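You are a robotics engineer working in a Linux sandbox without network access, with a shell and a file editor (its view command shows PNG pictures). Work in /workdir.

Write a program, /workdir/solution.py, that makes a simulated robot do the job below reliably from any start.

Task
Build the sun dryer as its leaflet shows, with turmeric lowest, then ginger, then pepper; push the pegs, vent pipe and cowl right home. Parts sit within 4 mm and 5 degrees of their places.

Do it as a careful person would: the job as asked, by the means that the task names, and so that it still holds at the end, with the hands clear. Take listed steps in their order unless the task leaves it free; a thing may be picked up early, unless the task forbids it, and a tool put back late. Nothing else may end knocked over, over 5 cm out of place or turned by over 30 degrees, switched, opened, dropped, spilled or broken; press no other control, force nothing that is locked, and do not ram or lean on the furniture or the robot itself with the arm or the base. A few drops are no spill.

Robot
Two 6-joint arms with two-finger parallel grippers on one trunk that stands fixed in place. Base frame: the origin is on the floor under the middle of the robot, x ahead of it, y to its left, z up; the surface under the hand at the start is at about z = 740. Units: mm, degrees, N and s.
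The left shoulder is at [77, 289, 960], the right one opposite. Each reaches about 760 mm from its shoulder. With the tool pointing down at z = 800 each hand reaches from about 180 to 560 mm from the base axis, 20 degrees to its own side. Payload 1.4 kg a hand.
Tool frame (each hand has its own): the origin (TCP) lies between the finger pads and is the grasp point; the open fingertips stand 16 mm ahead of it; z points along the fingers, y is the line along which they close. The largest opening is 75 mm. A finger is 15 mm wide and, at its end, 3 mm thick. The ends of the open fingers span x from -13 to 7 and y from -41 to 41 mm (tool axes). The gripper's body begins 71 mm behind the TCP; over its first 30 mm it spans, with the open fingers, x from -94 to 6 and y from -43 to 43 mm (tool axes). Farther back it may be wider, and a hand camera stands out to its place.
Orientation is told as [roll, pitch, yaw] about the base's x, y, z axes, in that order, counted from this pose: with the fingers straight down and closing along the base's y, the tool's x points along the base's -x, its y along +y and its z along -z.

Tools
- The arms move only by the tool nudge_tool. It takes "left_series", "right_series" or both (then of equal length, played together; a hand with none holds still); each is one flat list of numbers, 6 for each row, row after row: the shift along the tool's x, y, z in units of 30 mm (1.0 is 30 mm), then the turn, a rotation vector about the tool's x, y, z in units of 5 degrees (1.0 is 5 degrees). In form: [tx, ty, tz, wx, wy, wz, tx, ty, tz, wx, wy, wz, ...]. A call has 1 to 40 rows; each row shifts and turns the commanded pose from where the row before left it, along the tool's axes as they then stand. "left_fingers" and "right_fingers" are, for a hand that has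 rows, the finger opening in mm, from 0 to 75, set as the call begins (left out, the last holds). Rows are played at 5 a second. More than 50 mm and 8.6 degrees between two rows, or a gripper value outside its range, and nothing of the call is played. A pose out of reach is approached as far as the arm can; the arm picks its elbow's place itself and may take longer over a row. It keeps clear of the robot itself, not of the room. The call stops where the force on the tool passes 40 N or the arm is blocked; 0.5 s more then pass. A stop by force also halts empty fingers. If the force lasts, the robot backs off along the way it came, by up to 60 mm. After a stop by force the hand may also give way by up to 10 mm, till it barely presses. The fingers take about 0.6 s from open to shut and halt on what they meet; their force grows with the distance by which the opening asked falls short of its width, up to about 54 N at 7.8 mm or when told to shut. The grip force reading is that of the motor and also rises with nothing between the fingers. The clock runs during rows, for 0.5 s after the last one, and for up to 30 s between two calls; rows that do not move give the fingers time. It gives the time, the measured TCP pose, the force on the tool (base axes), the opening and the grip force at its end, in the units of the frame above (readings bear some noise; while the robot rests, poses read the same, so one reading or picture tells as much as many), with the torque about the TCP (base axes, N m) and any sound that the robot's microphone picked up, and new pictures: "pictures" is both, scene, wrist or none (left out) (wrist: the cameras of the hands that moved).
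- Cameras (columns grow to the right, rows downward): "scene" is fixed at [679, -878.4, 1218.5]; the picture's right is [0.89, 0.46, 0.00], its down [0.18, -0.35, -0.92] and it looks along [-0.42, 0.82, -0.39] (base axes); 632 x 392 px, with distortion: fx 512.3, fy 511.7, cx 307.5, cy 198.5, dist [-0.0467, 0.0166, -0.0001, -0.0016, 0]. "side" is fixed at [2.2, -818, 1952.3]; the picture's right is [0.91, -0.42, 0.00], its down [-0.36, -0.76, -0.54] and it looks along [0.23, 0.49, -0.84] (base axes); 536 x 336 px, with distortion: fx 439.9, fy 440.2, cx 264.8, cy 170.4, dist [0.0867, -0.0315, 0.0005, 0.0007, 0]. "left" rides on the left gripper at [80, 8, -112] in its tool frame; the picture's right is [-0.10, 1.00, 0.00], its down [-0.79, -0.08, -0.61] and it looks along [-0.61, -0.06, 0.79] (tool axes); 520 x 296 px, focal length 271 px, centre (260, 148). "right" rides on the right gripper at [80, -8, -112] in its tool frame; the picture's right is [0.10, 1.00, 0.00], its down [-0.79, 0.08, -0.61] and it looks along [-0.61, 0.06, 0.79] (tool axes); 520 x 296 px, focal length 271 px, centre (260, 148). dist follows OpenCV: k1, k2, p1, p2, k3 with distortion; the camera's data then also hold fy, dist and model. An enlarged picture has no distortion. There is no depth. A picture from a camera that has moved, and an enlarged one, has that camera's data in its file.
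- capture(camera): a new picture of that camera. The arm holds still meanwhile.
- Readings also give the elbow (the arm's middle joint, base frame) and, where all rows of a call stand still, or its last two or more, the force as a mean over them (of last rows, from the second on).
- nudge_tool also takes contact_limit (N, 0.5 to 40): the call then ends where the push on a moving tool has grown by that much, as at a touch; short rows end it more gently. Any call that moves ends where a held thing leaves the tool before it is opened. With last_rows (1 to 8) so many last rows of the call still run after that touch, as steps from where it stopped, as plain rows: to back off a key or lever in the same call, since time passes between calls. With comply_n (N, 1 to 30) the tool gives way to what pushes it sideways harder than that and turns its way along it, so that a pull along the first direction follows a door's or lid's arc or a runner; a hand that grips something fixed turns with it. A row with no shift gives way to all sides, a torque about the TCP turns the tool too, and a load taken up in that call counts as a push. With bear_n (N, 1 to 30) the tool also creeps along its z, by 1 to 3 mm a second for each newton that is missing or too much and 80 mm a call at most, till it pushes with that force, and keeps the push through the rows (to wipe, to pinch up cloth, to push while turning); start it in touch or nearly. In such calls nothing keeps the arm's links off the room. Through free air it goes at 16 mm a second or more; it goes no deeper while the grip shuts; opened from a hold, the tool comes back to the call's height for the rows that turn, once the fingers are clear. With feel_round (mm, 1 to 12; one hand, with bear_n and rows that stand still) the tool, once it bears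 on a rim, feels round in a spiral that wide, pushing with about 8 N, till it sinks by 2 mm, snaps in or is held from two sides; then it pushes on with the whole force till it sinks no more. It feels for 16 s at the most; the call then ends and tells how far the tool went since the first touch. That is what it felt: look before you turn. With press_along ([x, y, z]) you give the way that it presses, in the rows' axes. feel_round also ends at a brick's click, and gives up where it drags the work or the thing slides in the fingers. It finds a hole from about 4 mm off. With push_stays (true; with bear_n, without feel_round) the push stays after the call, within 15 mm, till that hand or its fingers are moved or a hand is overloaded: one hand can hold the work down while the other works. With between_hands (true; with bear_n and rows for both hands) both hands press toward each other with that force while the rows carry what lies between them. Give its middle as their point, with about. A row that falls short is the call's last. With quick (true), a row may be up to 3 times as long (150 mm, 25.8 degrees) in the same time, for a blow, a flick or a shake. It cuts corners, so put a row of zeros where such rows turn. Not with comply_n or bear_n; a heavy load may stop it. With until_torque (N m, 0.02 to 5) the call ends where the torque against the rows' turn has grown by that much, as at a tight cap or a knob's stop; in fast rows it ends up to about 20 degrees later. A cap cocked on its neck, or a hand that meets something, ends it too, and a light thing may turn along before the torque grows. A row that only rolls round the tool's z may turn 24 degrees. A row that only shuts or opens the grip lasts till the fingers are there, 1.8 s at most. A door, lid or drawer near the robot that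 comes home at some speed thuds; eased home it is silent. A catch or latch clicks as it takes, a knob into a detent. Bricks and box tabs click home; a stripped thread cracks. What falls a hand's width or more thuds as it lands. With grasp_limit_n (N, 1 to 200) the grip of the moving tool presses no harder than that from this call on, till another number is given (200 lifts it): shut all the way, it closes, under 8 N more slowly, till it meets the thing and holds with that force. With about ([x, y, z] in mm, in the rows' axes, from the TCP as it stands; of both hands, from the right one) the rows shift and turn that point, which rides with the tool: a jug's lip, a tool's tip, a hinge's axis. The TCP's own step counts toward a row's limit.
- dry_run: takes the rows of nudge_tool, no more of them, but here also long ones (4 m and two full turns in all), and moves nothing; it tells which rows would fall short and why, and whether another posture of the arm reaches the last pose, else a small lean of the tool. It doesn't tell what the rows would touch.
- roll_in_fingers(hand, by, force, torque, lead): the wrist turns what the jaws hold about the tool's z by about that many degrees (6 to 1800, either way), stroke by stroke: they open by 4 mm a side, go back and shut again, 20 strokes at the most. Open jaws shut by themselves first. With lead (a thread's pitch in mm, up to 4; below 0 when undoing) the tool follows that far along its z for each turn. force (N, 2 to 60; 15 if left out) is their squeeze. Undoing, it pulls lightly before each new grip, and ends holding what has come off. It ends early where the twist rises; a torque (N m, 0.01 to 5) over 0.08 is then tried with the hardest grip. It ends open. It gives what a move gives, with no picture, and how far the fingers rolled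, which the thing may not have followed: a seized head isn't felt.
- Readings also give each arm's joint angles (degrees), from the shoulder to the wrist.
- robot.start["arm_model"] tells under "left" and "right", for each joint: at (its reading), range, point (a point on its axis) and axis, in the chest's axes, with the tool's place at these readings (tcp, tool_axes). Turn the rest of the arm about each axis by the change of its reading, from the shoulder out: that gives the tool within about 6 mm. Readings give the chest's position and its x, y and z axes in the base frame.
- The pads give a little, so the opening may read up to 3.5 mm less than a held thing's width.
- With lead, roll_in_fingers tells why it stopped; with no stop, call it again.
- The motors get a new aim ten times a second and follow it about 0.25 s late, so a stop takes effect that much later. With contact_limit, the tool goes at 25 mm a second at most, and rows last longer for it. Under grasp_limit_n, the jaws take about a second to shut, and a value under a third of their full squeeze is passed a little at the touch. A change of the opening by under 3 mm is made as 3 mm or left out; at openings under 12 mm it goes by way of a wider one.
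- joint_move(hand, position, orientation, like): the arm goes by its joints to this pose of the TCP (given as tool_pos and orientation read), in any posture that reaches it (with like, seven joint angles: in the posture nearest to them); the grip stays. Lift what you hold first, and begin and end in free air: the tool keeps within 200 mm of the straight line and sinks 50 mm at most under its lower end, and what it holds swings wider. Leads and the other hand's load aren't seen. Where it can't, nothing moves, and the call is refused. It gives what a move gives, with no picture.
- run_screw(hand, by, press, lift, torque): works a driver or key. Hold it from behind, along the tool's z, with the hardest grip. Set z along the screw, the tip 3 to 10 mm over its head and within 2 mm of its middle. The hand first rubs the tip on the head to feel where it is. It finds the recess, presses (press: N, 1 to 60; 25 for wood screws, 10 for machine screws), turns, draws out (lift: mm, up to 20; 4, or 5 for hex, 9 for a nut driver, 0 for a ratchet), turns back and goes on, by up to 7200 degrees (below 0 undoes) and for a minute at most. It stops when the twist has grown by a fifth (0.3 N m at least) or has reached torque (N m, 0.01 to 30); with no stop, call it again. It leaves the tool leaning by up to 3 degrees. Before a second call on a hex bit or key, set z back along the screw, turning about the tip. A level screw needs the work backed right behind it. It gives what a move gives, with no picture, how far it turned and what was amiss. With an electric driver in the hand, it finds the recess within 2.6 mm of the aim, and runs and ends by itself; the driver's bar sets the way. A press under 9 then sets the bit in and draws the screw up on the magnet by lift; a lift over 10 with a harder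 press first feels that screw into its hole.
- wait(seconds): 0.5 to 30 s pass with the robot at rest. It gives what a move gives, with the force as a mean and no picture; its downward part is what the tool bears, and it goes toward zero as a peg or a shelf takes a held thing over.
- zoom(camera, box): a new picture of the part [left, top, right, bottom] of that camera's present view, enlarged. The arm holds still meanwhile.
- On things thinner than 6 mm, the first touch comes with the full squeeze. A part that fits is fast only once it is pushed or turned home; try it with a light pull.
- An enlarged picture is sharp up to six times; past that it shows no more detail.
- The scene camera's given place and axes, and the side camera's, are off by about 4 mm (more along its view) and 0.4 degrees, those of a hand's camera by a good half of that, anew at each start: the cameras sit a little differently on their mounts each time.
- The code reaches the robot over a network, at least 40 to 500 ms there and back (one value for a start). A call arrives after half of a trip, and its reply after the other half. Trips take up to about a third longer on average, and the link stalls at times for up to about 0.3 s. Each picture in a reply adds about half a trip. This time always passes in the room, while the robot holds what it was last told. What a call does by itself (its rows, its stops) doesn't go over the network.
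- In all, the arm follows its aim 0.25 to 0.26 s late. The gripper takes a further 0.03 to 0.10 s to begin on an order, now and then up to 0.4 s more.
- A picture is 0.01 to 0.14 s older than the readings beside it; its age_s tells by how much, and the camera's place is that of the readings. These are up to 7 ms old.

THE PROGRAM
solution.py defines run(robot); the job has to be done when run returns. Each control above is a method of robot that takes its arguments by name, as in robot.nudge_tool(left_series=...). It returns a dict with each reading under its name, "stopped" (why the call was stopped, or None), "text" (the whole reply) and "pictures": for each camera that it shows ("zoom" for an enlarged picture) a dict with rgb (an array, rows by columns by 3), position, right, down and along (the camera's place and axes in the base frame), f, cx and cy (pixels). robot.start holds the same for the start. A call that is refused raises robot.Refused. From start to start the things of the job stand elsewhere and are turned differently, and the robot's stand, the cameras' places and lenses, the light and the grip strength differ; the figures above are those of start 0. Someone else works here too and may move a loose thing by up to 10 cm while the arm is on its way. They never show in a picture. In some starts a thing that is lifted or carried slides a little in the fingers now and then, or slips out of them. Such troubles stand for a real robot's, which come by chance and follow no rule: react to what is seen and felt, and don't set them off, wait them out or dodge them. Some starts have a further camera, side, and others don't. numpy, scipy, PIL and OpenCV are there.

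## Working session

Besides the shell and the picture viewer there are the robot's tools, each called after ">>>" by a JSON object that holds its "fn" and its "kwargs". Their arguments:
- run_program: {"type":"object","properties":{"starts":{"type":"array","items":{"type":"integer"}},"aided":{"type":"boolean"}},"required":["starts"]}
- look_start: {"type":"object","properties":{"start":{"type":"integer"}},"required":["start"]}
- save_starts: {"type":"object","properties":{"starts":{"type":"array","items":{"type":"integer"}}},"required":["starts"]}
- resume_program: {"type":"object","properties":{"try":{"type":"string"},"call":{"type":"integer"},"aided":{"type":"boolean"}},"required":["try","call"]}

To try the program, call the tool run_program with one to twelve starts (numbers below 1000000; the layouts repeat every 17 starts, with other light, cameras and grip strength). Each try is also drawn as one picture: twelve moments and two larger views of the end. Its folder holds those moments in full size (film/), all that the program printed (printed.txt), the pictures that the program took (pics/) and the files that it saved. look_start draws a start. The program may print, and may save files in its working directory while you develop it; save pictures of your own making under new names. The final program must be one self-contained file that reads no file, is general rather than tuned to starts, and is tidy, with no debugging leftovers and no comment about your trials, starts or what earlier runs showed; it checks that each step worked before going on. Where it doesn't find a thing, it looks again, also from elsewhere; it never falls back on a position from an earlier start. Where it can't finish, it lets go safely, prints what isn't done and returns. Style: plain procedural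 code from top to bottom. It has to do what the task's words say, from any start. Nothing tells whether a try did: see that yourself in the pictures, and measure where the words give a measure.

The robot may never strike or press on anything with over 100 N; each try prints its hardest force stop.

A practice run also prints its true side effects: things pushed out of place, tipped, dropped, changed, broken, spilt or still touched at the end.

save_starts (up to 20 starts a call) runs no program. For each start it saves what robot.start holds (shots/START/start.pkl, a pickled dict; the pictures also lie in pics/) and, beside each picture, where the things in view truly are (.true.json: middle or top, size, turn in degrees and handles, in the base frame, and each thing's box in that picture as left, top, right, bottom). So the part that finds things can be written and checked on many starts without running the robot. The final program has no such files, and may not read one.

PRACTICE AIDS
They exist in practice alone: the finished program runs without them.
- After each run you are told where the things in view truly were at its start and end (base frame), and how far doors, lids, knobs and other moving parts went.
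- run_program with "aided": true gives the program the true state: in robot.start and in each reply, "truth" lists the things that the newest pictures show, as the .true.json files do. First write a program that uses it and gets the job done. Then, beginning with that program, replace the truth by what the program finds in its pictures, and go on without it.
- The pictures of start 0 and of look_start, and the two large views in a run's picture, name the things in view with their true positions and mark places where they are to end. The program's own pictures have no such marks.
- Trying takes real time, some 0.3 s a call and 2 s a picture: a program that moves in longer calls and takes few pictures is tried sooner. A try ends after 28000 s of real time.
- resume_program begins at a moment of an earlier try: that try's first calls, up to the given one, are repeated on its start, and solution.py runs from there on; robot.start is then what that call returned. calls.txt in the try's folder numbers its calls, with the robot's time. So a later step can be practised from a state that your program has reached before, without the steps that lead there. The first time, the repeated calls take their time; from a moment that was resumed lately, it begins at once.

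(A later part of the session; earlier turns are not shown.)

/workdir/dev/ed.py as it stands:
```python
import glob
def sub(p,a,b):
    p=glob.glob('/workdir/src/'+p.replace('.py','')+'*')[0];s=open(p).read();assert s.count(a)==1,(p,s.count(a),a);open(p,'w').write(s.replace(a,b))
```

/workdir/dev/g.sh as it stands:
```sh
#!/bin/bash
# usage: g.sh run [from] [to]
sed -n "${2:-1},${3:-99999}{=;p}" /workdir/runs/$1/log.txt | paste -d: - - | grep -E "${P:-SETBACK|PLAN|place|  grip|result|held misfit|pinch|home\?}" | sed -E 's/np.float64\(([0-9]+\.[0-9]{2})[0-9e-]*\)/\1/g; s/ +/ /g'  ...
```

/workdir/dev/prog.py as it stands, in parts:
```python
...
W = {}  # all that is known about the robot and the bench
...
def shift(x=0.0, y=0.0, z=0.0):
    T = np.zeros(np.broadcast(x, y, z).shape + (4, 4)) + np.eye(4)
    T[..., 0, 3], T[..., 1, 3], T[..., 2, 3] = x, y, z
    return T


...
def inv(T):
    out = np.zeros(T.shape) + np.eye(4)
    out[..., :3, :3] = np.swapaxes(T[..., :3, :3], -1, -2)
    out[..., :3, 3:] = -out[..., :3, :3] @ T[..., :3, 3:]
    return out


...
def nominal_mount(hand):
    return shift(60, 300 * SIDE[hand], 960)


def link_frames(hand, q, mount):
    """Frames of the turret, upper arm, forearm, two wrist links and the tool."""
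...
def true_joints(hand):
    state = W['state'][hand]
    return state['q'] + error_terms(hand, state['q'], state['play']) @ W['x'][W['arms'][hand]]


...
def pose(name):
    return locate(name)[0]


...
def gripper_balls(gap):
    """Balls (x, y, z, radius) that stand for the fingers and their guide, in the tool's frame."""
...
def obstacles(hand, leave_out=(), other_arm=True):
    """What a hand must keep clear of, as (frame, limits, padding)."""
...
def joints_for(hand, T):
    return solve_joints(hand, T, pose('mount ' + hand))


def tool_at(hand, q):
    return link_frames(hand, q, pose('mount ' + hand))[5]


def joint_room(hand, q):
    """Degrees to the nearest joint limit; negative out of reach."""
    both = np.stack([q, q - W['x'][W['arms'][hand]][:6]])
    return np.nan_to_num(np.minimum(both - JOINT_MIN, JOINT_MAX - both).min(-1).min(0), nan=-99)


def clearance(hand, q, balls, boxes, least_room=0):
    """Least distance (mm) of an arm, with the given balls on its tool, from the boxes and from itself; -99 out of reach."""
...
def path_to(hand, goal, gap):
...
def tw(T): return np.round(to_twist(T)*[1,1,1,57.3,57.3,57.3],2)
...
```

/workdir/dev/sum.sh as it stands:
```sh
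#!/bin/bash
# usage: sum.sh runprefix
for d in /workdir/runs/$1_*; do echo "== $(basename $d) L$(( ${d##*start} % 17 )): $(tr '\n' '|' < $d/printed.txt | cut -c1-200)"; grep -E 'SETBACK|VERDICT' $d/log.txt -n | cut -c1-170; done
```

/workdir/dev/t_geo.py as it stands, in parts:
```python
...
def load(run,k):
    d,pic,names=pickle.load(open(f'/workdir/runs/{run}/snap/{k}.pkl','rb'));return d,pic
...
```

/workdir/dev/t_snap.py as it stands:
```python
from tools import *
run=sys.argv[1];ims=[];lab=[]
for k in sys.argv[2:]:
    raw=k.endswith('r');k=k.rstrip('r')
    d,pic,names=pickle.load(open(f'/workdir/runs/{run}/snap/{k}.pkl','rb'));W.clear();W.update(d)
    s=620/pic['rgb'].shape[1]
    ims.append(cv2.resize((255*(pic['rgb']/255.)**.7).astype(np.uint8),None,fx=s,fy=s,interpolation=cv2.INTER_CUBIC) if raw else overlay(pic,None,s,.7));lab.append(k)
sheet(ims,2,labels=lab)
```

>>> {"fn": "run_program", "kwargs": {"starts": [204,205,207,208,209,213,214,217], "aided": true}}

```text
start 204: the program ran to its end; ended at 840 s after 628 calls; force stops 0; side effects: none; picture: runs/041_start204/film.png
truly, at the start (base frame, mm): slate dryer base middle [401.0, -89.0, 760.0], turned -98.0 degrees; dryer side middle [540.0, -285.0, 832.0], turned -101.0 degrees; dryer side middle [530.0, -334.0, 832.0], turned 79.0 degrees; black back panel middle [518.0, -398.0, 814.0], turned -11.0 degrees; turmeric tray middle [212.0, 137.0, 749.0], turned -102.0 degrees; ginger tray middle [360.0, 134.0, 749.0], turned -81.0 degrees; pepper tray middle [348.0, 360.0, 749.0], turned -43.0 degrees; framed front pane middle [509.0, -447.0, 814.0], turned -11.0 degrees; glazed dryer roof middle [281.0, -374.0, 754.0], turned -64.0 degrees; roof peg middle [216.0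, -66.0, 747.0], turned 131.0 degrees; roof peg middle [183.0, -1.0, 747.0], turned -157.0 degrees; black vent pipe middle [563.0, 43.0, 754.0], turned -92.0 degrees; vent cowl middle [476.0, 101.0, 754.0], turned -147.0 degrees; panel holder middle [525.0, -363.0, 756.0], turned -101.0 degrees
truly, at the end (base frame, mm): slate dryer base middle [401.0, -89.0, 760.0], turned -97.0 degrees; dryer side middle [411.0, -15.0, 840.0], turned -97.0 degrees; dryer side middle [391.0, -164.0, 840.0], turned 83.0 degrees; black back panel middle [459.0, -97.0, 822.0], turned 83.0 degrees; turmeric tray middle [401.0, -88.0, 799.0], turned 83.0 degrees; ginger tray middle [402.0, -90.0, 831.0], turned -97.0 degrees; pepper tray middle [402.0, -90.0, 863.0], turned -97.0 degrees; framed front pane middle [343.0, -82.0, 822.0], turned 83.0 degrees; glazed dryer roof middle [402.0, -89.0, 899.0], turned -97.0 degrees; roof peg middle [412.0, -6.0, 904.0], turned -98.0 degrees; roof peg middle [390.0, -172.0, 904.0], turned 82.0 degrees; black vent pipe middle [402.0, -89.0, 926.0], turned 142.0 degrees; vent cowl middle [402.0, -89.0, 958.0], turned -125.0 degrees; press spindle middle [445.0, 545.0, 785.0], turned -90.0 degrees; red handwheel middle [260.0, 525.0, 748.0], turned -90.0 degrees; brass column middle [445.0, 605.0, 792.0], turned -90.0 degrees
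The dryer is built.
setbacks 0 cpu 50

start 205: the program ran to its end; ended at 940 s after 643 calls; force stops 0; side effects: none; picture: runs/041_start205/film.png
truly, at the start (base frame, mm): slate dryer base middle [485.0, -80.0, 760.0], turned 69.0 degrees; dryer side middle [609.0, -291.0, 832.0], turned -112.0 degrees; dryer side middle [590.0, -338.0, 832.0], turned 68.0 degrees; black back panel middle [566.0, -398.0, 814.0], turned -22.0 degrees; turmeric tray middle [337.0, 176.0, 749.0], turned 162.0 degrees; ginger tray middle [501.0, 157.0, 749.0], turned -86.0 degrees; pepper tray middle [385.0, 371.0, 749.0], turned 82.0 degrees; framed front pane middle [547.0, -444.0, 814.0], turned -22.0 degrees; glazed dryer roof middle [356.0, -403.0, 754.0], turned -97.0 degrees; roof peg middle [291.0, 32.0, 747.0], turned 11.0 degrees; roof peg middle [318.0, -119.0, 747.0], turned -176.0 degrees; black vent pipe middle [617.0, 193.0, 754.0], turned -61.0 degrees; vent cowl middle [601.0, 283.0, 754.0], turned -101.0 degrees; panel holder middle [579.0, -365.0, 756.0], turned -112.0 degrees
truly, at the end (base frame, mm): slate dryer base middle [485.0, -80.0, 760.0], turned 70.0 degrees; dryer side middle [512.0, -10.0, 840.0], turned -110.0 degrees; dryer side middle [459.0, -150.0, 840.0], turned 70.0 degrees; black back panel middle [541.0, -100.0, 822.0], turned 70.0 degrees; turmeric tray middle [486.0, -80.0, 799.0], turned 70.0 degrees; ginger tray middle [486.0, -79.0, 831.0], turned -110.0 degrees; pepper tray middle [486.0, -80.0, 863.0], turned -110.0 degrees; framed front pane middle [432.0, -60.0, 822.0], turned 70.0 degrees; glazed dryer roof middle [485.0, -80.0, 899.0], turned -110.0 degrees; roof peg middle [456.0, -159.0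, 904.0], turned 69.0 degrees; roof peg middle [514.0, -2.0, 904.0], turned -110.0 degrees; black vent pipe middle [485.0, -80.0, 926.0], turned 145.0 degrees; vent cowl middle [485.0, -80.0, 958.0], turned -137.0 degrees; red handwheel middle [360.0, 525.0, 748.0], turned -90.0 degrees; wing nut middle [365.0, 615.0, 749.0], turned -120.0 degrees; press spindle middle [545.0, 545.0, 785.0], turned -90.0 degrees
The dryer is built.
setbacks 0 cpu 47

start 207: the program ran to its end; ended at 1184 s after 720 calls; force stops 0; side effects: none; picture: runs/041_start207/film.png
truly, at the start (base frame, mm): slate dryer base middle [453.0, -126.0, 760.0], turned 0.0 degrees; dryer side middle [553.0, -325.0, 832.0], turned -92.0 degrees; dryer side middle [551.0, -375.0, 832.0], turned 88.0 degrees; black back panel middle [549.0, -440.0, 814.0], turned -2.0 degrees; turmeric tray middle [259.0, 39.0, 749.0], turned -89.0 degrees; ginger tray middle [429.0, 110.0, 749.0], turned -89.0 degrees; pepper tray middle [384.0, 272.0, 749.0], turned 12.0 degrees; framed front pane middle [547.0, -490.0, 814.0], turned -2.0 degrees; glazed dryer roof middle [320.0, -436.0, 754.0], turned -95.0 degrees; roof peg middle [278.0, -70.0, 747.0], turned -161.0 degrees; roof peg middle [304.0, -257.0, 747.0], turned 142.0 degrees; black vent pipe middle [528.0, 105.0, 754.0], turned 70.0 degrees; vent cowl middle [589.0, 261.0, 754.0], turned -1.0 degrees; panel holder middle [550.0, -405.0, 756.0], turned -92.0 degrees; red handwheel middle [310.0, 475.0, 748.0], turned -90.0 degrees; sun dryer leaflet middle [694.0, -19.0, 873.0], turned -93.0 degrees
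truly, at the end (base frame, mm): slate dryer base middle [453.0, -126.0, 760.0], turned 0.0 degrees; dryer side middle [528.0, -125.0, 840.0], turned 180.0 degrees; dryer side middle [378.0, -126.0, 840.0], turned 0.0 degrees; black back panel middle [452.0, -184.0, 822.0], turned 0.0 degrees; turmeric tray middle [452.0, -126.0, 799.0], turned 0.0 degrees; ginger tray middle [452.0, -126.0, 831.0], turned 180.0 degrees; pepper tray middle [452.0, -125.0, 863.0], turned 0.0 degrees; framed front pane middle [452.0, -67.0, 822.0], turned 0.0 degrees; glazed dryer roof middle [452.0, -125.0, 899.0], turned 0.0 degrees; roof peg middle [369.0, -125.0, 904.0], turned 0.0 degrees; roof peg middle [536.0, -125.0, 904.0], turned 180.0 degrees; black vent pipe middle [452.0, -125.0, 926.0], turned 90.0 degrees; vent cowl middle [452.0, -125.0, 958.0], turned -46.0 degrees; red handwheel middle [310.0, 475.0, 748.0], turned -90.0 degrees; wing nut middle [315.0, 565.0, 749.0], turned -120.0 degrees; press spindle middle [495.0, 495.0, 785.0], turned -90.0 degrees
The dryer is built.
setbacks 0 cpu 52

start 208: the program ran to its end; ended at 962 s after 701 calls; force stops 0; side effects: none; picture: runs/041_start208/film.png
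truly, at the start (base frame, mm): slate dryer base middle [424.0, -133.0, 760.0], turned -97.0 degrees; dryer side middle [495.0, -321.0, 832.0], turned -87.0 degrees; dryer side middle [497.0, -371.0, 832.0], turned 93.0 degrees; black back panel middle [500.0, -436.0, 814.0], turned 3.0 degrees; turmeric tray middle [223.0, 107.0, 749.0], turned 101.0 degrees; ginger tray middle [367.0, 94.0, 749.0], turned -89.0 degrees; pepper tray middle [349.0, 278.0, 749.0], turned -163.0 degrees; framed front pane middle [503.0, -486.0, 814.0], turned 3.0 degrees; glazed dryer roof middle [309.0, -409.0, 754.0], turned -90.0 degrees; roof peg middle [267.0, -177.0, 747.0], turned -29.0 degrees; roof peg middle [221.0, -254.0, 747.0], turned 23.0 degrees; black vent pipe middle [531.0, 45.0, 754.0], turned -74.0 degrees; vent cowl middle [501.0, 218.0, 754.0], turned 146.0 degrees; panel holder middle [498.0, -401.0, 756.0], turned -87.0 degrees; sun dryer leaflet middle [682.0, -36.0, 873.0], turned -91.0 degrees
truly, at the end (base frame, mm): slate dryer base middle [424.0, -133.0, 760.0], turned -97.0 degrees; dryer side middle [434.0, -59.0, 840.0], turned -97.0 degrees; dryer side middle [415.0, -208.0, 840.0], turned 83.0 degrees; black back panel middle [482.0, -141.0, 822.0], turned 83.0 degrees; turmeric tray middle [425.0, -133.0, 799.0], turned -97.0 degrees; ginger tray middle [424.0, -134.0, 831.0], turned -97.0 degrees; pepper tray middle [426.0, -134.0, 863.0], turned 82.0 degrees; framed front pane middle [368.0, -125.0, 822.0], turned 83.0 degrees; glazed dryer roof middle [425.0, -134.0, 899.0], turned -97.0 degrees; roof peg middle [435.0, -51.0, 904.0], turned -97.0 degrees; roof peg middle [414.0, -217.0, 904.0], turned 83.0 degrees; black vent pipe middle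 [425.0, -134.0, 926.0], turned 144.0 degrees; vent cowl middle [425.0, -134.0, 958.0], turned 139.0 degrees; press spindle middle [445.0, 495.0, 785.0], turned -90.0 degrees; brass column middle [445.0, 555.0, 792.0], turned -90.0 degrees; red handwheel middle [260.0, 475.0, 748.0], turned -90.0 degrees
The dryer is built.
setbacks 0 cpu 53

start 209: the program ran to its end; ended at 1080 s after 691 calls; force stops 0; side effects: none; picture: runs/041_start209/film.png
truly, at the start (base frame, mm): slate dryer base middle [448.0, -73.0, 760.0], turned 178.0 degrees; dryer side middle [448.0, -252.0, 832.0], turned -88.0 degrees; dryer side middle [449.0, -302.0, 832.0], turned 92.0 degrees; black back panel middle [452.0, -367.0, 814.0], turned 2.0 degrees; turmeric tray middle [239.0, 173.0, 749.0], turned 54.0 degrees; ginger tray middle [409.0, 201.0, 749.0], turned -90.0 degrees; pepper tray middle [289.0, 365.0, 749.0], turned 175.0 degrees; framed front pane middle [453.0, -417.0, 814.0], turned 2.0 degrees; glazed dryer roof middle [273.0, -296.0, 754.0], turned -89.0 degrees; roof peg middle [257.0, 4.0, 747.0], turned 84.0 degrees; roof peg middle [274.0, -94.0, 747.0], turned -90.0 degrees; black vent pipe middle [539.0, 102.0, 754.0], turned -69.0 degrees; vent cowl middle [524.0, 237.0, 754.0], turned -167.0 degrees; panel holder middle [450.0, -332.0, 756.0], turned -88.0 degrees; sun dryer leaflet middle [705.0, 95.0, 873.0], turned -94.0 degrees
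truly, at the end (base frame, mm): slate dryer base middle [448.0, -73.0, 760.0], turned 178.0 degrees; dryer side middle [523.0, -76.0, 840.0], turned 178.0 degrees; dryer side middle [373.0, -70.0, 840.0], turned -2.0 degrees; black back panel middle [446.0, -130.0, 822.0], turned -2.0 degrees; turmeric tray middle [449.0, -72.0, 799.0], turned 178.0 degrees; ginger tray middle [448.0, -73.0, 831.0], turned -2.0 degrees; pepper tray middle [447.0, -73.0, 863.0], turned 177.0 degrees; framed front pane middle [450.0, -14.0, 822.0], turned -2.0 degrees; glazed dryer roof middle [448.0, -72.0, 899.0], turned -2.0 degrees; roof peg middle [364.0, -69.0, 904.0], turned -3.0 degrees; roof peg middle [531.0, -75.0, 904.0], turned 178.0 degrees; black vent pipe middle [448.0, -72.0, 926.0], turned 73.0 degrees; vent cowl middle [448.0, -72.0, 958.0], turned 130.0 degrees; press spindle middle [445.0, 595.0, 785.0], turned -90.0 degrees; red handwheel middle [260.0, 575.0, 748.0], turned -90.0 degrees; brass column middle [445.0, 655.0, 792.0], turned -90.0 degrees
The dryer is built.
setbacks 2 cpu 56

start 213: the program ran to its end; ended at 1062 s after 659 calls; force stops 0; side effects: none; picture: runs/041_start213/film.png
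truly, at the start (base frame, mm): slate dryer base middle [396.0, -150.0, 760.0], turned -87.0 degrees; dryer side middle [479.0, -348.0, 832.0], turned -92.0 degrees; dryer side middle [478.0, -398.0, 832.0], turned 88.0 degrees; black back panel middle [476.0, -463.0, 814.0], turned -2.0 degrees; turmeric tray middle [236.0, 67.0, 749.0], turned -98.0 degrees; ginger tray middle [375.0, 67.0, 749.0], turned -81.0 degrees; pepper tray middle [475.0, 318.0, 749.0], turned -84.0 degrees; framed front pane middle [474.0, -513.0, 814.0], turned -2.0 degrees; glazed dryer roof middle [293.0, -449.0, 754.0], turned 87.0 degrees; roof peg middle [267.0, -105.0, 747.0], turned -77.0 degrees; roof peg middle [262.0, -203.0, 747.0], turned 15.0 degrees; black vent pipe middle [515.0, 35.0, 754.0], turned 88.0 degrees; vent cowl middle [410.0, 193.0, 754.0], turned -112.0 degrees; panel holder middle [477.0, -428.0, 756.0], turned -92.0 degrees; sun dryer leaflet middle [705.0, -76.0, 873.0], turned -86.0 degrees; red handwheel middle [260.0, 475.0, 748.0], turned -90.0 degrees
truly, at the end (base frame, mm): slate dryer base middle [396.0, -150.0, 760.0], turned -87.0 degrees; dryer side middle [400.0, -225.0, 840.0], turned 93.0 degrees; dryer side middle [392.0, -76.0, 840.0], turned -87.0 degrees; black back panel middle [454.0, -147.0, 822.0], turned 93.0 degrees; turmeric tray middle [396.0, -150.0, 799.0], turned 93.0 degrees; ginger tray middle [395.0, -151.0, 831.0], turned -87.0 degrees; pepper tray middle [397.0, -150.0, 863.0], turned 93.0 degrees; framed front pane middle [338.0, -153.0, 822.0], turned 93.0 degrees; glazed dryer roof middle [397.0, -151.0, 899.0], turned -87.0 degrees; roof peg middle [400.0, -233.0, 904.0], turned 93.0 degrees; roof peg middle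 [392.0, -68.0, 904.0], turned -87.0 degrees; black vent pipe middle [397.0, -151.0, 926.0], turned 138.0 degrees; vent cowl middle [397.0, -151.0, 958.0], turned -139.0 degrees; press spindle middle [445.0, 495.0, 785.0], turned -90.0 degrees; brass column middle [445.0, 555.0, 792.0], turned -90.0 degrees; red handwheel middle [260.0, 475.0, 748.0], turned -90.0 degrees
The dryer is built.
setbacks 0 cpu 48

start 214: the program ran to its end; ended at 961 s after 707 calls; force stops 0; side effects: none; picture: runs/041_start214/film.png
truly, at the start (base frame, mm): slate dryer base middle [467.0, -3.0, 760.0], turned 24.0 degrees; dryer side middle [571.0, -191.0, 832.0], turned -80.0 degrees; dryer side middle [579.0, -240.0, 832.0], turned 100.0 degrees; black back panel middle [591.0, -304.0, 814.0], turned 10.0 degrees; turmeric tray middle [289.0, 273.0, 749.0], turned 171.0 degrees; ginger tray middle [453.0, 269.0, 749.0], turned -91.0 degrees; pepper tray middle [521.0, 457.0, 749.0], turned 135.0 degrees; framed front pane middle [599.0, -353.0, 814.0], turned 10.0 degrees; glazed dryer roof middle [300.0, -329.0, 754.0], turned 94.0 degrees; roof peg middle [332.0, 165.0, 747.0], turned 99.0 degrees; roof peg middle [260.0, 59.0, 747.0], turned -168.0 degrees; black vent pipe middle [576.0, 185.0, 754.0], turned -75.0 degrees; vent cowl middle [568.0, 308.0, 754.0], turned 57.0 degrees; panel holder middle [585.0, -270.0, 756.0], turned -80.0 degrees; sun dryer leaflet middle [742.0, 79.0, 873.0], turned -90.0 degrees
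truly, at the end (base frame, mm): slate dryer base middle [467.0, -3.0, 760.0], turned 24.0 degrees; dryer side middle [536.0, 27.0, 840.0], turned -157.0 degrees; dryer side middle [399.0, -33.0, 840.0], turned 24.0 degrees; black back panel middle [491.0, -56.0, 822.0], turned 24.0 degrees; turmeric tray middle [467.0, -4.0, 799.0], turned -156.0 degrees; ginger tray middle [468.0, -2.0, 831.0], turned 24.0 degrees; pepper tray middle [468.0, -2.0, 863.0], turned -156.0 degrees; framed front pane middle [445.0, 51.0, 822.0], turned 24.0 degrees; glazed dryer roof middle [467.0, -3.0, 899.0], turned -157.0 degrees; roof peg middle [391.0, -36.0, 904.0], turned 24.0 degrees; roof peg middle [544.0, 30.0, 904.0], turned -157.0 degrees; black vent pipe middle [467.0, -3.0, 926.0], turned 129.0 degrees; vent cowl middle [467.0, -3.0, 958.0], turned 36.0 degrees; red handwheel middle [310.0, 625.0, 748.0], turned -90.0 degrees; press spindle middle [495.0, 645.0, 785.0], turned -90.0 degrees; press beam middle [400.0, 695.0, 750.0], turned -90.0 degrees
The dryer is built.
setbacks 0 cpu 50

start 217: the program ran to its end; ended at 1039 s after 754 calls; force stops 0; side effects: none; picture: runs/041_start217/film.png
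truly, at the start (base frame, mm): slate dryer base middle [480.0, -173.0, 760.0], turned -84.0 degrees; dryer side middle [575.0, -391.0, 832.0], turned -84.0 degrees; dryer side middle [580.0, -441.0, 832.0], turned 96.0 degrees; black back panel middle [587.0, -506.0, 814.0], turned 6.0 degrees; turmeric tray middle [281.0, 64.0, 749.0], turned -27.0 degrees; ginger tray middle [457.0, 67.0, 749.0], turned -92.0 degrees; pepper tray middle [391.0, 298.0, 749.0], turned -106.0 degrees; framed front pane middle [592.0, -556.0, 814.0], turned 6.0 degrees; glazed dryer roof middle [386.0, -447.0, 754.0], turned -80.0 degrees; roof peg middle [273.0, -159.0, 747.0], turned -80.0 degrees; roof peg middle [272.0, -264.0, 747.0], turned -123.0 degrees; black vent pipe middle [565.0, 11.0, 754.0], turned -173.0 degrees; vent cowl middle [548.0, 217.0, 754.0], turned -33.0 degrees; red handwheel middle [310.0, 425.0, 748.0], turned -90.0 degrees; panel holder middle [583.0, -471.0, 756.0], turned -84.0 degrees; press spindle middle [495.0, 445.0, 785.0], turned -90.0 degrees
truly, at the end (base frame, mm): slate dryer base middle [480.0, -173.0, 760.0], turned -84.0 degrees; dryer side middle [488.0, -248.0, 840.0], turned 96.0 degrees; dryer side middle [473.0, -99.0, 840.0], turned -84.0 degrees; black back panel middle [538.0, -167.0, 822.0], turned 96.0 degrees; turmeric tray middle [481.0, -174.0, 799.0], turned 96.0 degrees; ginger tray middle [481.0, -174.0, 831.0], turned -84.0 degrees; pepper tray middle [481.0, -172.0, 863.0], turned 96.0 degrees; framed front pane middle [423.0, -179.0, 822.0], turned 96.0 degrees; glazed dryer roof middle [481.0, -173.0, 899.0], turned -84.0 degrees; roof peg middle [472.0, -90.0, 904.0], turned -83.0 degrees; roof peg middle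 [489.0, -256.0, 904.0], turned 96.0 degrees; black vent pipe middle [481.0, -173.0, 926.0], turned 112.0 degrees; vent cowl middle [481.0, -173.0, 958.0], turned 168.0 degrees; red handwheel middle [310.0, 425.0, 748.0], turned -90.0 degrees; wing nut middle [315.0, 515.0, 749.0], turned -120.0 degrees; press beam middle [400.0, 495.0, 750.0], turned -90.0 degrees
The dryer is built.
setbacks 1 cpu 54
```

```bash
cd /workdir; dev/sum.sh 040; dev/sum.sh 041
```

```text
== 040_start129 L10: The dryer is built.|setbacks 0 cpu 49|
2474:VERDICT side 1:0.5 side 2:0.2 back:1.2 turmeric:0.9 ginger:0.2 pepper:0.3 pane:0.9 roof:1.4 peg 1:0.3 peg 2:1.9 pipe:1.5 cowl:1.6
== 040_start138 L2: The dryer is built.|setbacks 0 cpu 46|
2264:VERDICT side 1:1.0 side 2:0.5 back:0.5 turmeric:1.5 ginger:1.5 pepper:1.5 pane:1.3 roof:1.3 peg 1:1.8 peg 2:1.3 pipe:1.4 cowl:1.5
== 041_start204 L0: The dryer is built.|setbacks 0 cpu 50|
2334:VERDICT side 1:0.4 side 2:0.4 back:0.6 turmeric:1.3 ginger:1.2 pepper:1.2 pane:0.6 roof:1.4 peg 1:2.3 peg 2:0.8 pipe:1.5 cowl:1.6
== 041_start205 L1: The dryer is built.|setbacks 0 cpu 47|
2378:VERDICT side 1:1.0 side 2:0.9 back:2.1 turmeric:1.2 ginger:1.6 pepper:1.5 pane:1.7 roof:0.6 peg 1:2.3 peg 2:1.0 pipe:0.8 cowl:0.9
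== 041_start207 L3: The dryer is built.|setbacks 0 cpu 52|
2538:VERDICT side 1:1.0 side 2:0.4 back:1.1 turmeric:1.1 ginger:1.2 pepper:1.5 pane:1.5 roof:1.5 peg 1:1.0 peg 2:2.1 pipe:1.6 cowl:1.6
== 041_start208 L4: The dryer is built.|setbacks 0 cpu 53|
2506:VERDICT side 1:0.8 side 2:0.7 back:0.9 turmeric:1.1 ginger:1.0 pepper:2.3 pane:1.8 roof:1.5 peg 1:2.4 peg 2:0.9 pipe:1.5 cowl:1.6
== 041_start209 L5: The dryer is built.|setbacks 2 cpu 56|
1232:SETBACK pane the pane slipped out of the fingers
1722:SETBACK peg 1 no clear way was found
2626:VERDICT side 1:0.9 side 2:1.1 back:1.5 turmeric:1.6 ginger:0.5 pepper:0.5 pane:1.0 roof:1.0 peg 1:2.4 peg 2:1.2 pipe:1.1 cowl:1.2
== 041_start213 L9: The dryer is built.|setbacks 0 cpu 48|
2356:VERDICT side 1:0.2 side 2:0.8 back:0.2 turmeric:0.1 ginger:1.3 pepper:1.1 pane:0.4 roof:1.3 peg 1:0.7 peg 2:0.7 pipe:1.3 cowl:1.3
== 041_start214 L10: The dryer is built.|setbacks 0 cpu 50|
2522:VERDICT side 1:0.5 side 2:1.0 back:1.1 turmeric:1.0 ginger:1.6 pepper:1.7 pane:1.6 roof:0.3 peg 1:0.3 peg 2:1.9 pipe:0.4 cowl:0.5
== 041_start217 L13: The dryer is built.|setbacks 1 cpu 54|
452:SETBACK side 1 something holds the arm up
2640:VERDICT side 1:0.3 side 2:1.1 back:0.5 turmeric:1.4 ginger:1.3 pepper:1.8 pane:0.9 roof:1.3 peg 1:0.9 peg 2:1.9 pipe:1.4 cowl:1.5
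```

```bash
cd /workdir; P='.' C=170 dev/g.sh 041_start217 425 456 | grep -v -E 'snap|zoom|capture'; echo; P='.' C=170 dev/g.sh 041_start209 1212 1236 | grep -v -E 'snap|zoom|capture|fit '; P='SEEK|candidate|fallen|PLAN|SETBACK' dev/g.sh 041_start209 1230 1900;  P='.' C=170 dev/g.sh 041_start209 1700 1730 | grep -v -E 'snap|zoom|capture|fit '
```

```text
425: fit right f271 base m1.00 n52 w0.4 d0.4mm 0.0deg
426: fit right f271 peg 1 m0.50 n45 w0.6 d0.3mm 0.1deg
427: fit right f271 holder m0.98 n101 w0.4 d0.9mm 0.0deg
428: fit right f271 roof m0.93 n501 w0.4 d2.8mm 0.3deg
429: fit right f271 side 2 m0.91 n487 w0.7 d0.9mm 0.3deg
430: fit right f271 back m1.00 n41 w0.4 d0.7mm 0.1deg
435: fit right f613 side 1 m0.73 n153 w1.8 d0.4mm 0.3deg
436: fit scene f1456 side 1 m0.92 n249 w0.8 d0.4mm 0.1deg
437: fit scene f1456 side 1 m0.93 n250 w1.0 d0.4mm 0.3deg
438: fit right f613 side 1 m0.73 n154 w1.4 d0.6mm 0.3deg
439: fit right f613 side 1 m0.74 n153 w32.1 d0.5mm 0.3deg
440: fit scene f1456 side 1 m0.92 n251 w0.8 d0.5mm 0.1deg
441: fit scene f1456 side 1 m0.93 n250 w18.8 d0.4mm 0.3deg
442: fit right f613 side 1 m0.74 n154 w1.6 d0.6mm 0.3deg
443: place side 1 [0.93 0.73] (0.10, 0.20)
444: truth side 1 in base [226.66 71.72 92.16] est [227.33 71.94 92.15] yaw -84.00 est -84.20 tilt 0 [752.0, 912.0] [26.0, 140.0, 160.0]
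445: [107] 196s nudge_tool right n4 15.9mm pos[574.3, -376.1, 960.1] F[-7.4, -2.6, -3.1] gap50.2 g0.1 
446: [108] 198s nudge_tool right n4 39.3mm pos[560.4, -385.9, 933.6] F[4.6, 2.3, 6.8] gap50.2 g0.1 
447: miss 16.67
448: [109] 199s nudge_tool right n4 20.8mm pos[565.8, -385.8, 931.2] F[-8.7, -0.5, 8.8] gap50.0 g0.0 
449: miss 11.84
450: [110] 200s nudge_tool right n3 15.1mm pos[579.1, -363.9, 902.9] F[1.0, 0.1, 0.0] gap50.2 g0.1 
451: miss 15.07
452:SETBACK side 1 something holds the arm up
453: lead [10.86 -4.76 -7.42 1.34 2.87 -0.19]
454: [111] 202s nudge_tool right n4 14.0mm pos[576.7, -356.8, 892.5] F[-6.2, -1.6, -0.5] gap50.2 g0.1 
455: [112] 204s nudge_tool right n8 42.4mm pos[589.8, -345.1, 933.9] F[-7.1, -2.9, -2.5] gap50.2 g0.0 contact_limit=20
456: [113] 205s nudge_tool right n3 12.9mm pos[574.6, -338.8, 938.4] F[5.7, 1.6, 0.7] gap50.2 g0.1 

1212: miss 0.38
1213: [318] 481s nudge_tool right n4 18.7mm pos[460.7, -421.7, 894.0] F[-0.5, 0.1, 1.9] gap14.3 g0.1 contact_limit=14
1214: miss 0.69
1215: before grip [ 0.04 -0.55 0.17 0.33 -0.35 -0.2 ]
1216: [319] 482s nudge_tool right n3 0.0mm pos[460.3, -422.7, 893.6] F[-0.22, 0.25, 3.65] gap5.0 g54.2 grasp_limit_n=200 right_fingers=0.0
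1217: [320] 483s nudge_tool right n2 12.9mm pos[460.1, -421.9, 904.4] F[-0.5, 1.4, -0.6] gap3.9 g39.0 
1218: [321] 484s nudge_tool right n3 13.2mm pos[461.1, -422.1, 906.6] F[0.6, 0.1, -2.1] gap0.0 g38.2 STOPPED stopped in row 1 (right hand): the held thing left the tool; 
1231: grip pane [0.2 0.65] slid [15.76 -0.05 -4.69 -0.84 0.46 2.93]
1232:SETBACK pane the pane slipped out of the fingers
1233: lead [0. 0. 0. 0. 0. 0.]
1234: [324] 487s nudge_tool right n7 40.2mm pos[462.2, -422.9, 946.8] F[-0.2, -0.3, -2.0] gap0.0 g38.4 contact_limit=20
1235: [325] 491s nudge_tool right n17 253.1mm pos[318.7, -473.7, 1126.4] F[-0.5, -1.0, -2.2] gap0.0 g38.2 
1232:SETBACK pane the pane slipped out of the fingers
1342: SEEK pane [([455.0, -422.0, 814.0], 2.0, 6, [752.0, 876.0])]
1349: candidate pane [409. 480. 740. 0. 0. 90.01] 0.14 666.49
1354: candidate pane [ 438.33 -422.09 751.4 6.28 0.75 1.32] 0.72 1218.01
1409:PLAN pane right 23.44 base [ 12.8 -0. 127. 0. 120.01 -0. ]
1552:PLAN roof right 14.30 base [ 2.24 -1.29 33.66 -42.82 -159.79 -5.64]
1720:PLAN peg 1 right 18.41 base [ -3.4 -0. 12.42 171.68 -0. -54.13]
1722:SETBACK peg 1 no clear way was found
1853:PLAN peg 1 right 20.65 base [ -5.61 -0. 11.81 169.16 -0. -61.57]
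1717: result roof [0.76 0.7 ] (0.74, 0.15)
1718: truth roof in base [ 1.26 -0.06 159. ] est [ 1.14 -0.46 159.22] yaw -2.00 est 177.00 tilt 0 [885.0, 913.0] [230.0, 160.0, 28.0]
1719: home? roof 1.24 0.20
1720:PLAN peg 1 right 18.41 base [ -3.4 -0. 12.42 171.68 -0. -54.13]
1721:== checkpoint peg 1 call 442 cpu 42 wall 714
1722:SETBACK peg 1 no clear way was found
1723: lead [-2.21 0.89 1.36 -0.62 -0.98 0.25]
1724: [443] 694s nudge_tool right n7 37.8mm pos[445.5, -65.5, 1005.8] F[-2.2, -2.7, -1.9] gap52.4 g0.2 contact_limit=20
1725: [444] 702s nudge_tool right n40 472.3mm pos[321.6, -471.1, 1128.2] F[-0.6, 0.5, -0.4] gap52.4 g0.1 
1726: [445] 704s nudge_tool right n3 3.9mm pos[318.2, -473.1, 1129.4] F[0.7, -1.2, 0.6] gap52.4 g0.1 
1728: [447] 710s nudge_tool left n29 75.6mm pos[350.0, 461.0, 1097.2] F[-3.6, -0.2, -1.9] gap12.0 g0.1 left_fingers=12.0
1730: [449] 714s nudge_tool left n12 192.8mm pos[383.5, 274.8, 1077.3] F[-0.1, 1.3, -0.2] gap12.0 g0.0 left_fingers=12.0
```

```bash
cd /workdir; P='.' C=200 dev/g.sh 041_start217 405 424 | grep -v -E 'snap|zoom|capture|fit '; ls runs/041_start217/ | grep ck_ | head -8; sed -n 100,112p runs/041_start217/calls.txt | cut -c1-300; cat > /tmp/t.py <<'EOF'
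import sys;sys.path.insert(0,'/workdir/dev')
from tools import *
import glob
d,pic,names=pickle.load(open(sorted(glob.glob('/workdir/runs/041_start217/snap/10[4-6].pkl'))[-1],'rb'));W.clear();W.update(d)
print(W['state']['right']['q'],true_joints('right'),W['x'][W['arms']['right']], tw(pose('mount right')))
g=W['grip'];print(g['costs'],tw(g['poses']))
for z in (42,18,0):
    q=joints_for('right',shift(z=z)@pose('side 1')@g['poses']);print(q,joint_room('right',q))
print(tw(inv(W['state']['right']['read'])@W['aim']['right']))
EOF
python3 /tmp/t.py
```

```text
406: lead [0.72 0.08 0.69 0.06 0.16 0.11]
407: [97] 176s nudge_tool left n3 0.0mm pos[287.9, -50.5, 759.8] F[0.51, -0.2, 0.87] gap61.6 g0.0 left_fingers=62.0
408: [98] 177s nudge_tool left n3 19.9mm pos[288.2, -51.4, 777.1] F[0.9, -0.4, -1.1] gap61.6 g0.0 
409: [99] 178s nudge_tool left n4 24.9mm pos[289.0, -49.6, 802.1] F[-0.1, 0.1, -1.9] gap61.6 g0.0 
417: result cowl [0.97 0.94] (0.86, 0.01)
418: truth cowl in base [-126.92 -183.73 13.97] est [-127.58 -183.97 14.4 ] yaw -96.00 est -62.90 tilt 0 [740.0, 769.0] [48.0, 48.0, 29.0]
419:PLAN side 1 right 28.37 base [ -5.74 -0. 148.19 -171.68 0. -54.13]
420:== checkpoint side 1 call 101 cpu 24 wall 188
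421: [102] 187s nudge_tool left n38 703.3mm pos[293.9, 464.4, 1115.7] F[0.6, -0.8, -1.2] gap61.6 g0.0 
422: [103] 194s nudge_tool right n35 356.6mm pos[590.0, -374.8, 962.7] F[-1.5, -0.5, -0.7] gap50.2 g0.1 right_fingers=50.0
ck_0033_pipe.pkl
ck_0058_hoverpipe.pkl
ck_0070_cowl.pkl
ck_0091_hovercowl.pkl
ck_0101_side1.pkl
ck_0145_side1.pkl
ck_0169_hoverside1.pkl
ck_0186_side2.pkl
100 178.5 s zoom
101 178.6 s zoom
102 186.9 s nudge_tool
103 194.5 s nudge_tool
104 194.6 s capture
105 194.8 s zoom
106 194.9 s zoom
107 196.5 s nudge_tool
108 197.9 s nudge_tool
109 199.3 s nudge_tool
110 200.4 s nudge_tool
111 201.8 s nudge_tool
112 204.2 s nudge_tool
[  6.25  59.95  31.64  81.31 125.35 -91.12] [  5.9   61.03  31.3   84.67 124.13 -89.32] [-0.21  0.54 -0.82  3.13 -0.85  1.79  0.03  0.06  0.29  0.6   0.52  0.15  0.14] [  72.15 -300.67  956.09    0.14   -1.15   -0.  ]
28.372130184066528 [  -5.74   -0.    148.19 -171.68    0.    -54.13]
[  6.1   58.72  39.56  83.16 124.97 -89.44] 4.837867660864504
[  6.1   58.05  46.29  77.1  124.97 -89.44] 10.898571142224625
[  6.1   58.21  50.07  73.16 124.97 -89.44] 14.843181360158837
[0. 0. 0. 0. 0. 0.]
```

```bash
cd /workdir; ls runs/041_start217/film; cat > /tmp/t.py <<'EOF'
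import sys;sys.path.insert(0,'/workdir/dev')
from tools import *
import glob
d,pic,names=pickle.load(open(sorted(glob.glob('/workdir/runs/041_start217/snap/10[4-6].pkl'))[-1],'rb'));W.clear();W.update(d)
g=W['grip'];hand='right'
goal=joints_for(hand,shift(z=18)@pose('side 1')@g['poses'])
p=path_to(hand,goal,0)
for q in p: print(q, tool_at(hand,q)[:3,3], clearance(hand,q[None],gripper_balls(50),obstacles(hand),-20))
for a,b in zip(p,p[1:]):
    print(clearance(hand,np.linspace(a,b,12),gripper_balls(50),obstacles(hand),-20))
print(pose(hand)[:3,3],W['state'][hand]['read'][:3,3])
T=link_frames(hand,goal-(true_joints(hand)-W['state'][hand]['q']),nominal_mount(hand))[5];print('expected read',T[:3,3])
EOF
python3 /tmp/t.py; cd dev; python3 t_snap.py 041_start217 104 105
```

```text
00_0s.png
01_43s.png
02_77s.png
03_146s.png
04_213s.png
05_254s.png
06_364s.png
07_454s.png
08_634s.png
09_884s.png
10_980s.png
11_1039s.png
[  5.9   61.03  31.3   84.67 124.13 -89.32] [ 590.31 -377.58  957.43] [27.12]
[  6.1   59.68  34.98  86.78 124.97 -89.44] [ 575.34 -379.04  954.22] [27.38]
[  6.1   58.05  46.29  77.1  124.97 -89.44] [ 575.34 -379.04  918.22] [6.99]
[27.12 26.98 26.85 26.73 26.61 26.5  26.44 26.46 26.56 26.75 27.03 27.38]
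[27.38 24.22 21.09 18.01 15.02 12.18  9.62  7.56  6.42  6.43  6.68  6.99]
[ 590.31 -377.46  956.76] [ 590.  -374.8  962.7]
expected read [ 574.84 -376.3   922.66]Traceback (most recent call last):
  File "/workdir/dev/t_snap.py", line 5, in <module>
    d,pic,names=pickle.load(open(f'/workdir/runs/{run}/snap/{k}.pkl','rb'));W.clear();W.update(d)
                            ~~~~^^^^^^^^^^^^^^^^^^^^^^^^^^^^^^^^^^^^^^^^^^
FileNotFoundError: [Errno 2] No such file or directory: '/workdir/runs/041_start217/snap/105.pkl'
```

View /tmp/m.png

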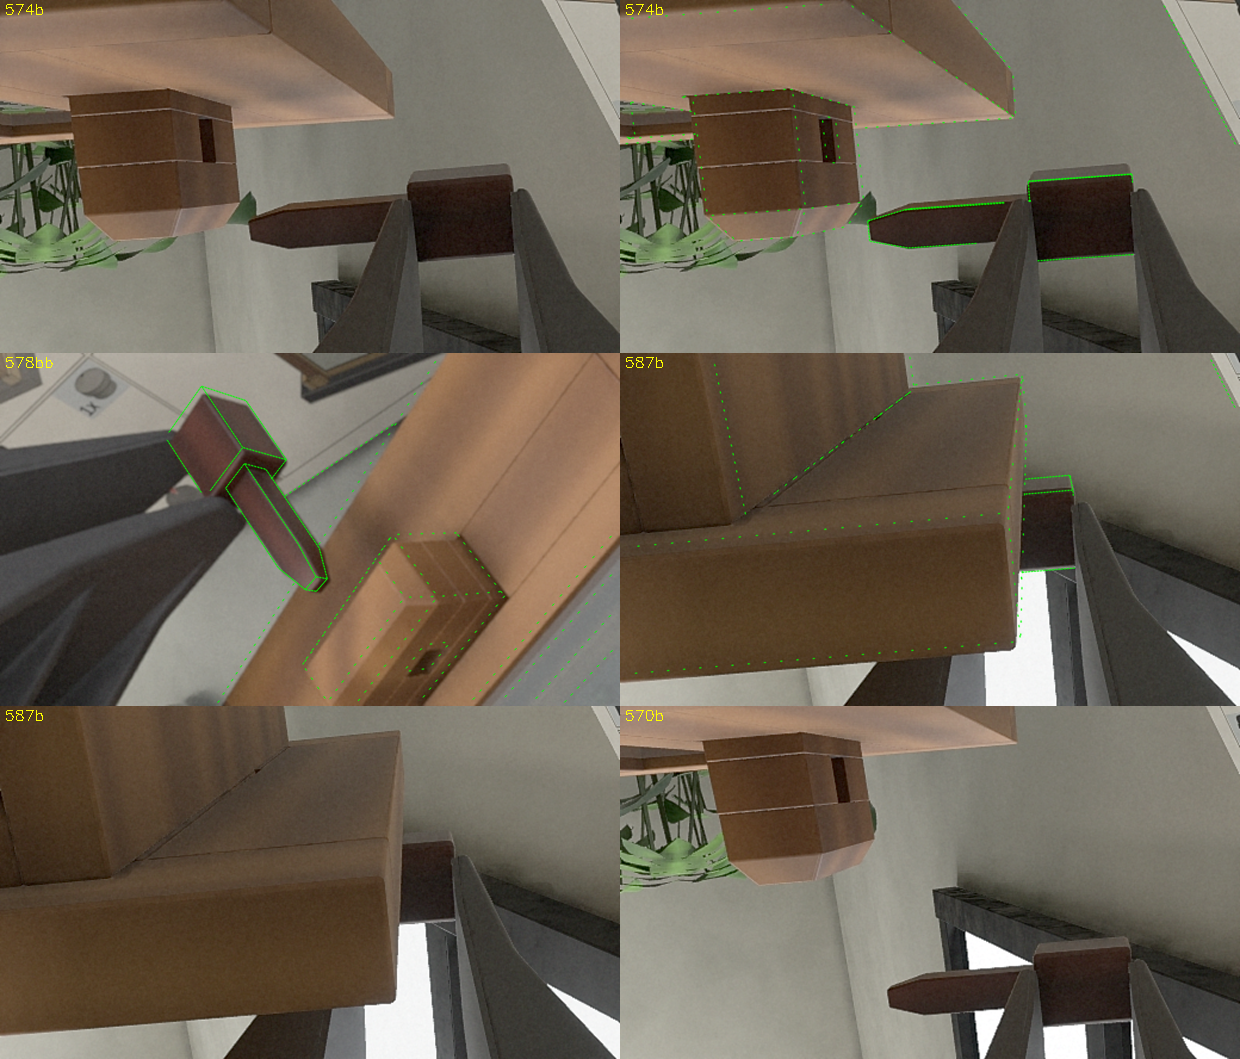

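```bash
cd /workdir; P='still|SEEK|candidate|truth|PLAN|miss|place' C=170 dev/g.sh 041_start217 452 680; ls runs/041_start217/snap | grep -E '^10[3-9]'; cd dev; python3 t_snap.py 041_start217 104 106 106b
```

```text
497: still base 4 0.88
505: still holder 4 0.88
510: still roof 4 0.87
515: still side 1 4 0.85
521: still side 2 4 0.78
526: still back 4 0.88
531: still pane 4 0.88
538: still turmeric 4 0.84
544: still ginger 4 0.88
550: still pepper 4 0.87
556: still leaflet 4 0.77
561: still pipe 4 0.90
567: still cowl 4 0.88
572: still peg 1 4 0.91
577: still peg 2 4 0.91
584: still shelf 4 0.83
585:PLAN side 1 right 30.62 base [ -5.74 -0. 148.19 -171.68 0. -54.13]
607: place side 1 [0.94 0.72] (0.29, 0.08)
608: truth side 1 in base [226.69 72.76 92.31] est [227.25 72.69 92.24] yaw -84.00 est -84.30 tilt 0 [752.0, 912.0] [26.0, 140.0, 160.0]
610: miss 1.77
612: miss 0.62
616: place side 1 [0.84] (0.15, 0.16)
617: miss 0.92
619: miss 1.68
621: miss 0.72
647: miss 1.28
649: miss 1.53
651: miss 0.59
668: truth side 1 in base [ 74.29 0.49 129.08] est [ 74.74 0.44 129.52] yaw 96.00 est 95.90 tilt 0 [789.0, 950.0] [26.0, 140.0, 160.0]
670: miss 0.85
671: miss 1.87
673: miss 1.07
675: miss 1.46
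677: miss 1.41
679: miss 0.63
104.pkl
106.pkl
106b.pkl
```

View /tmp/m.png

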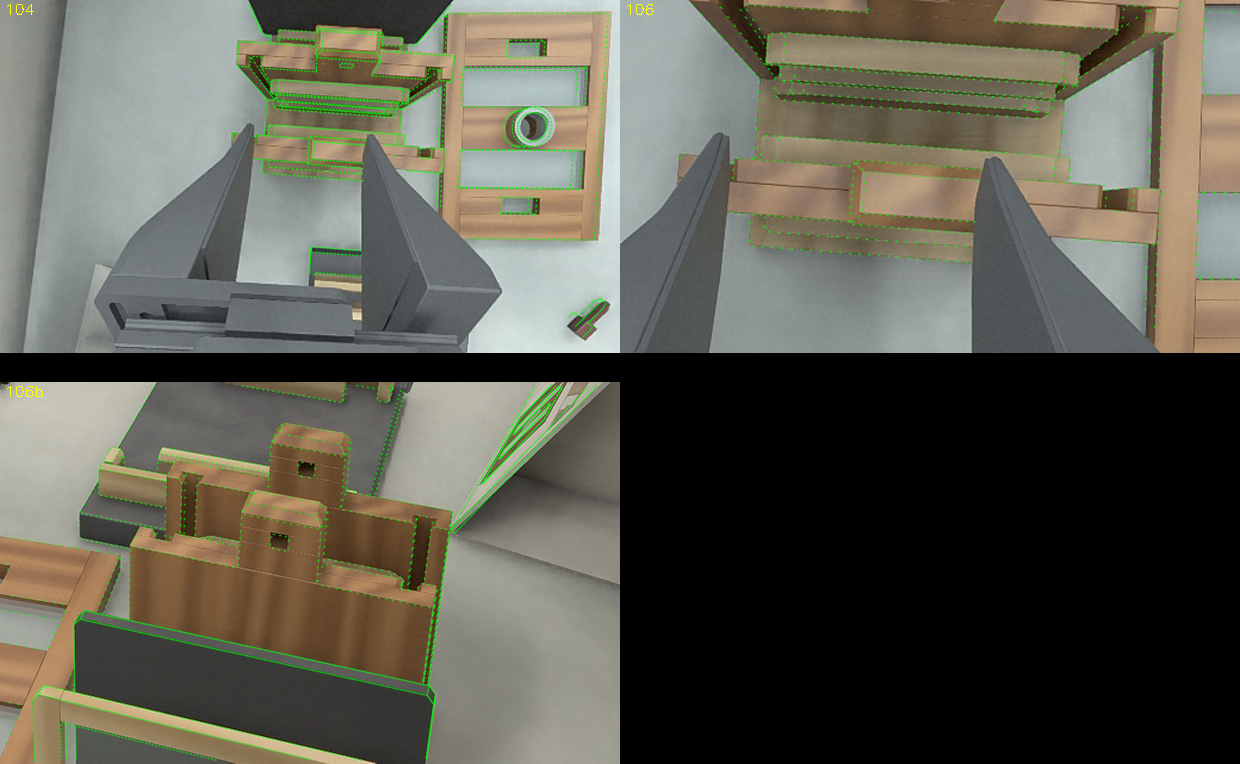

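```bash
cd /workdir; cat > /tmp/e.py <<'EOF'
import sys;sys.path.insert(0,'/workdir/dev')
from ed import sub
sub('70_motion',"        count = int(20 * max(mm.max() / 22, degrees.max() / 4.6)) + 3\n","        count = int(max(20 * mm.max() / 22, 20 * degrees.max() / 4.6, min(mm.sum() / 6, 10))) + 3\n")
EOF
python3 /tmp/e.py; for f in runs/03[5-9]_*/log.txt runs/04*/log.txt; do grep -H -E 'left the tool|SETBACK' $f | sed -E 's#runs/##; s#/log.txt##; s/np.float64\(([0-9.]+)\)/\1/g; s/ +/ /g; s/stopped in row.*the held/held/' | cut -c1-150; done | grep -v -E '03[78]_start128|039_start13[28]' | head -70
```

```text
035_start102:SETBACK peg 2 the peg 2 was not where it had been seen
035_start102:SETBACK peg 2 the peg 2 was not where it had been seen
035_start102:SETBACK peg 2 the peg 2 was not where it had been seen
035_start103:SETBACK back with this grip, the place for the back is out of reach
035_start108:SETBACK side 1 the side 1 slid in the fingers
035_start110:SETBACK turmeric the turmeric was not where it had been seen
035_start111:SETBACK pepper the pepper was not where it had been seen
035_start111: [393] 608s nudge_tool right n18 320.7mm pos[509.3, -447.0, 941.7] F[1.6, -1.3, -2.1] gap0.0 g41.0 STOPPED held thing left the tool; the 
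035_start111:SETBACK pane the arm was stopped on its way
035_start111:SETBACK pane not found: pane
035_start111:SETBACK pane not found: pane
035_start111:SETBACK pane not found: pane
035_start111:SETBACK pane not found: pane
035_start112:SETBACK peg 2 the base was not where it had been seen
035_start112:SETBACK peg 2 the base was not where it had been seen
035_start112:SETBACK peg 2 the base was not where it had been seen
035_start112:SETBACK peg 2 the base was not where it had been seen
035_start112:SETBACK peg 2 the base was not where it had been seen
035_start112: [832] 1227s nudge_tool left n16 228.0mm pos[410.2, 412.8, 835.9] F[0.1, 0.0, -0.8] gap0.0 g43.6 STOPPED held thing left the tool; the co
035_start112: SETBACK aside the arm was stopped on its way
035_start112:SETBACK peg 2 no grasp was found that serves both where it lies and where it goes
035_start115:SETBACK pipe no grasp was found that serves both where it lies and where it goes
035_start115:SETBACK pipe no grasp was found that serves both where it lies and where it goes
035_start115:SETBACK pipe no grasp was found that serves both where it lies and where it goes
035_start115:SETBACK pipe no grasp was found that serves both where it lies and where it goes
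035_start115:SETBACK pipe no grasp was found that serves both where it lies and where it goes
035_start115:SETBACK pipe no grasp was found that serves both where it lies and where it goes
039_start129:SETBACK peg 2 something holds the arm up
039_start137:SETBACK pepper the pepper was not where it had been seen
039_start140:SETBACK pane with this grip, the place for the pane is out of reach
039_start142:SETBACK turmeric the turmeric was not where it had been seen
041_start209: [321] 484s nudge_tool right n3 13.2mm pos[461.1, -422.1, 906.6] F[0.6, 0.1, -2.1] gap0.0 g38.2 STOPPED held thing left the tool; the com
041_start209:SETBACK pane the pane slipped out of the fingers
041_start209:SETBACK peg 1 no clear way was found
041_start217:SETBACK side 1 something holds the arm up
```

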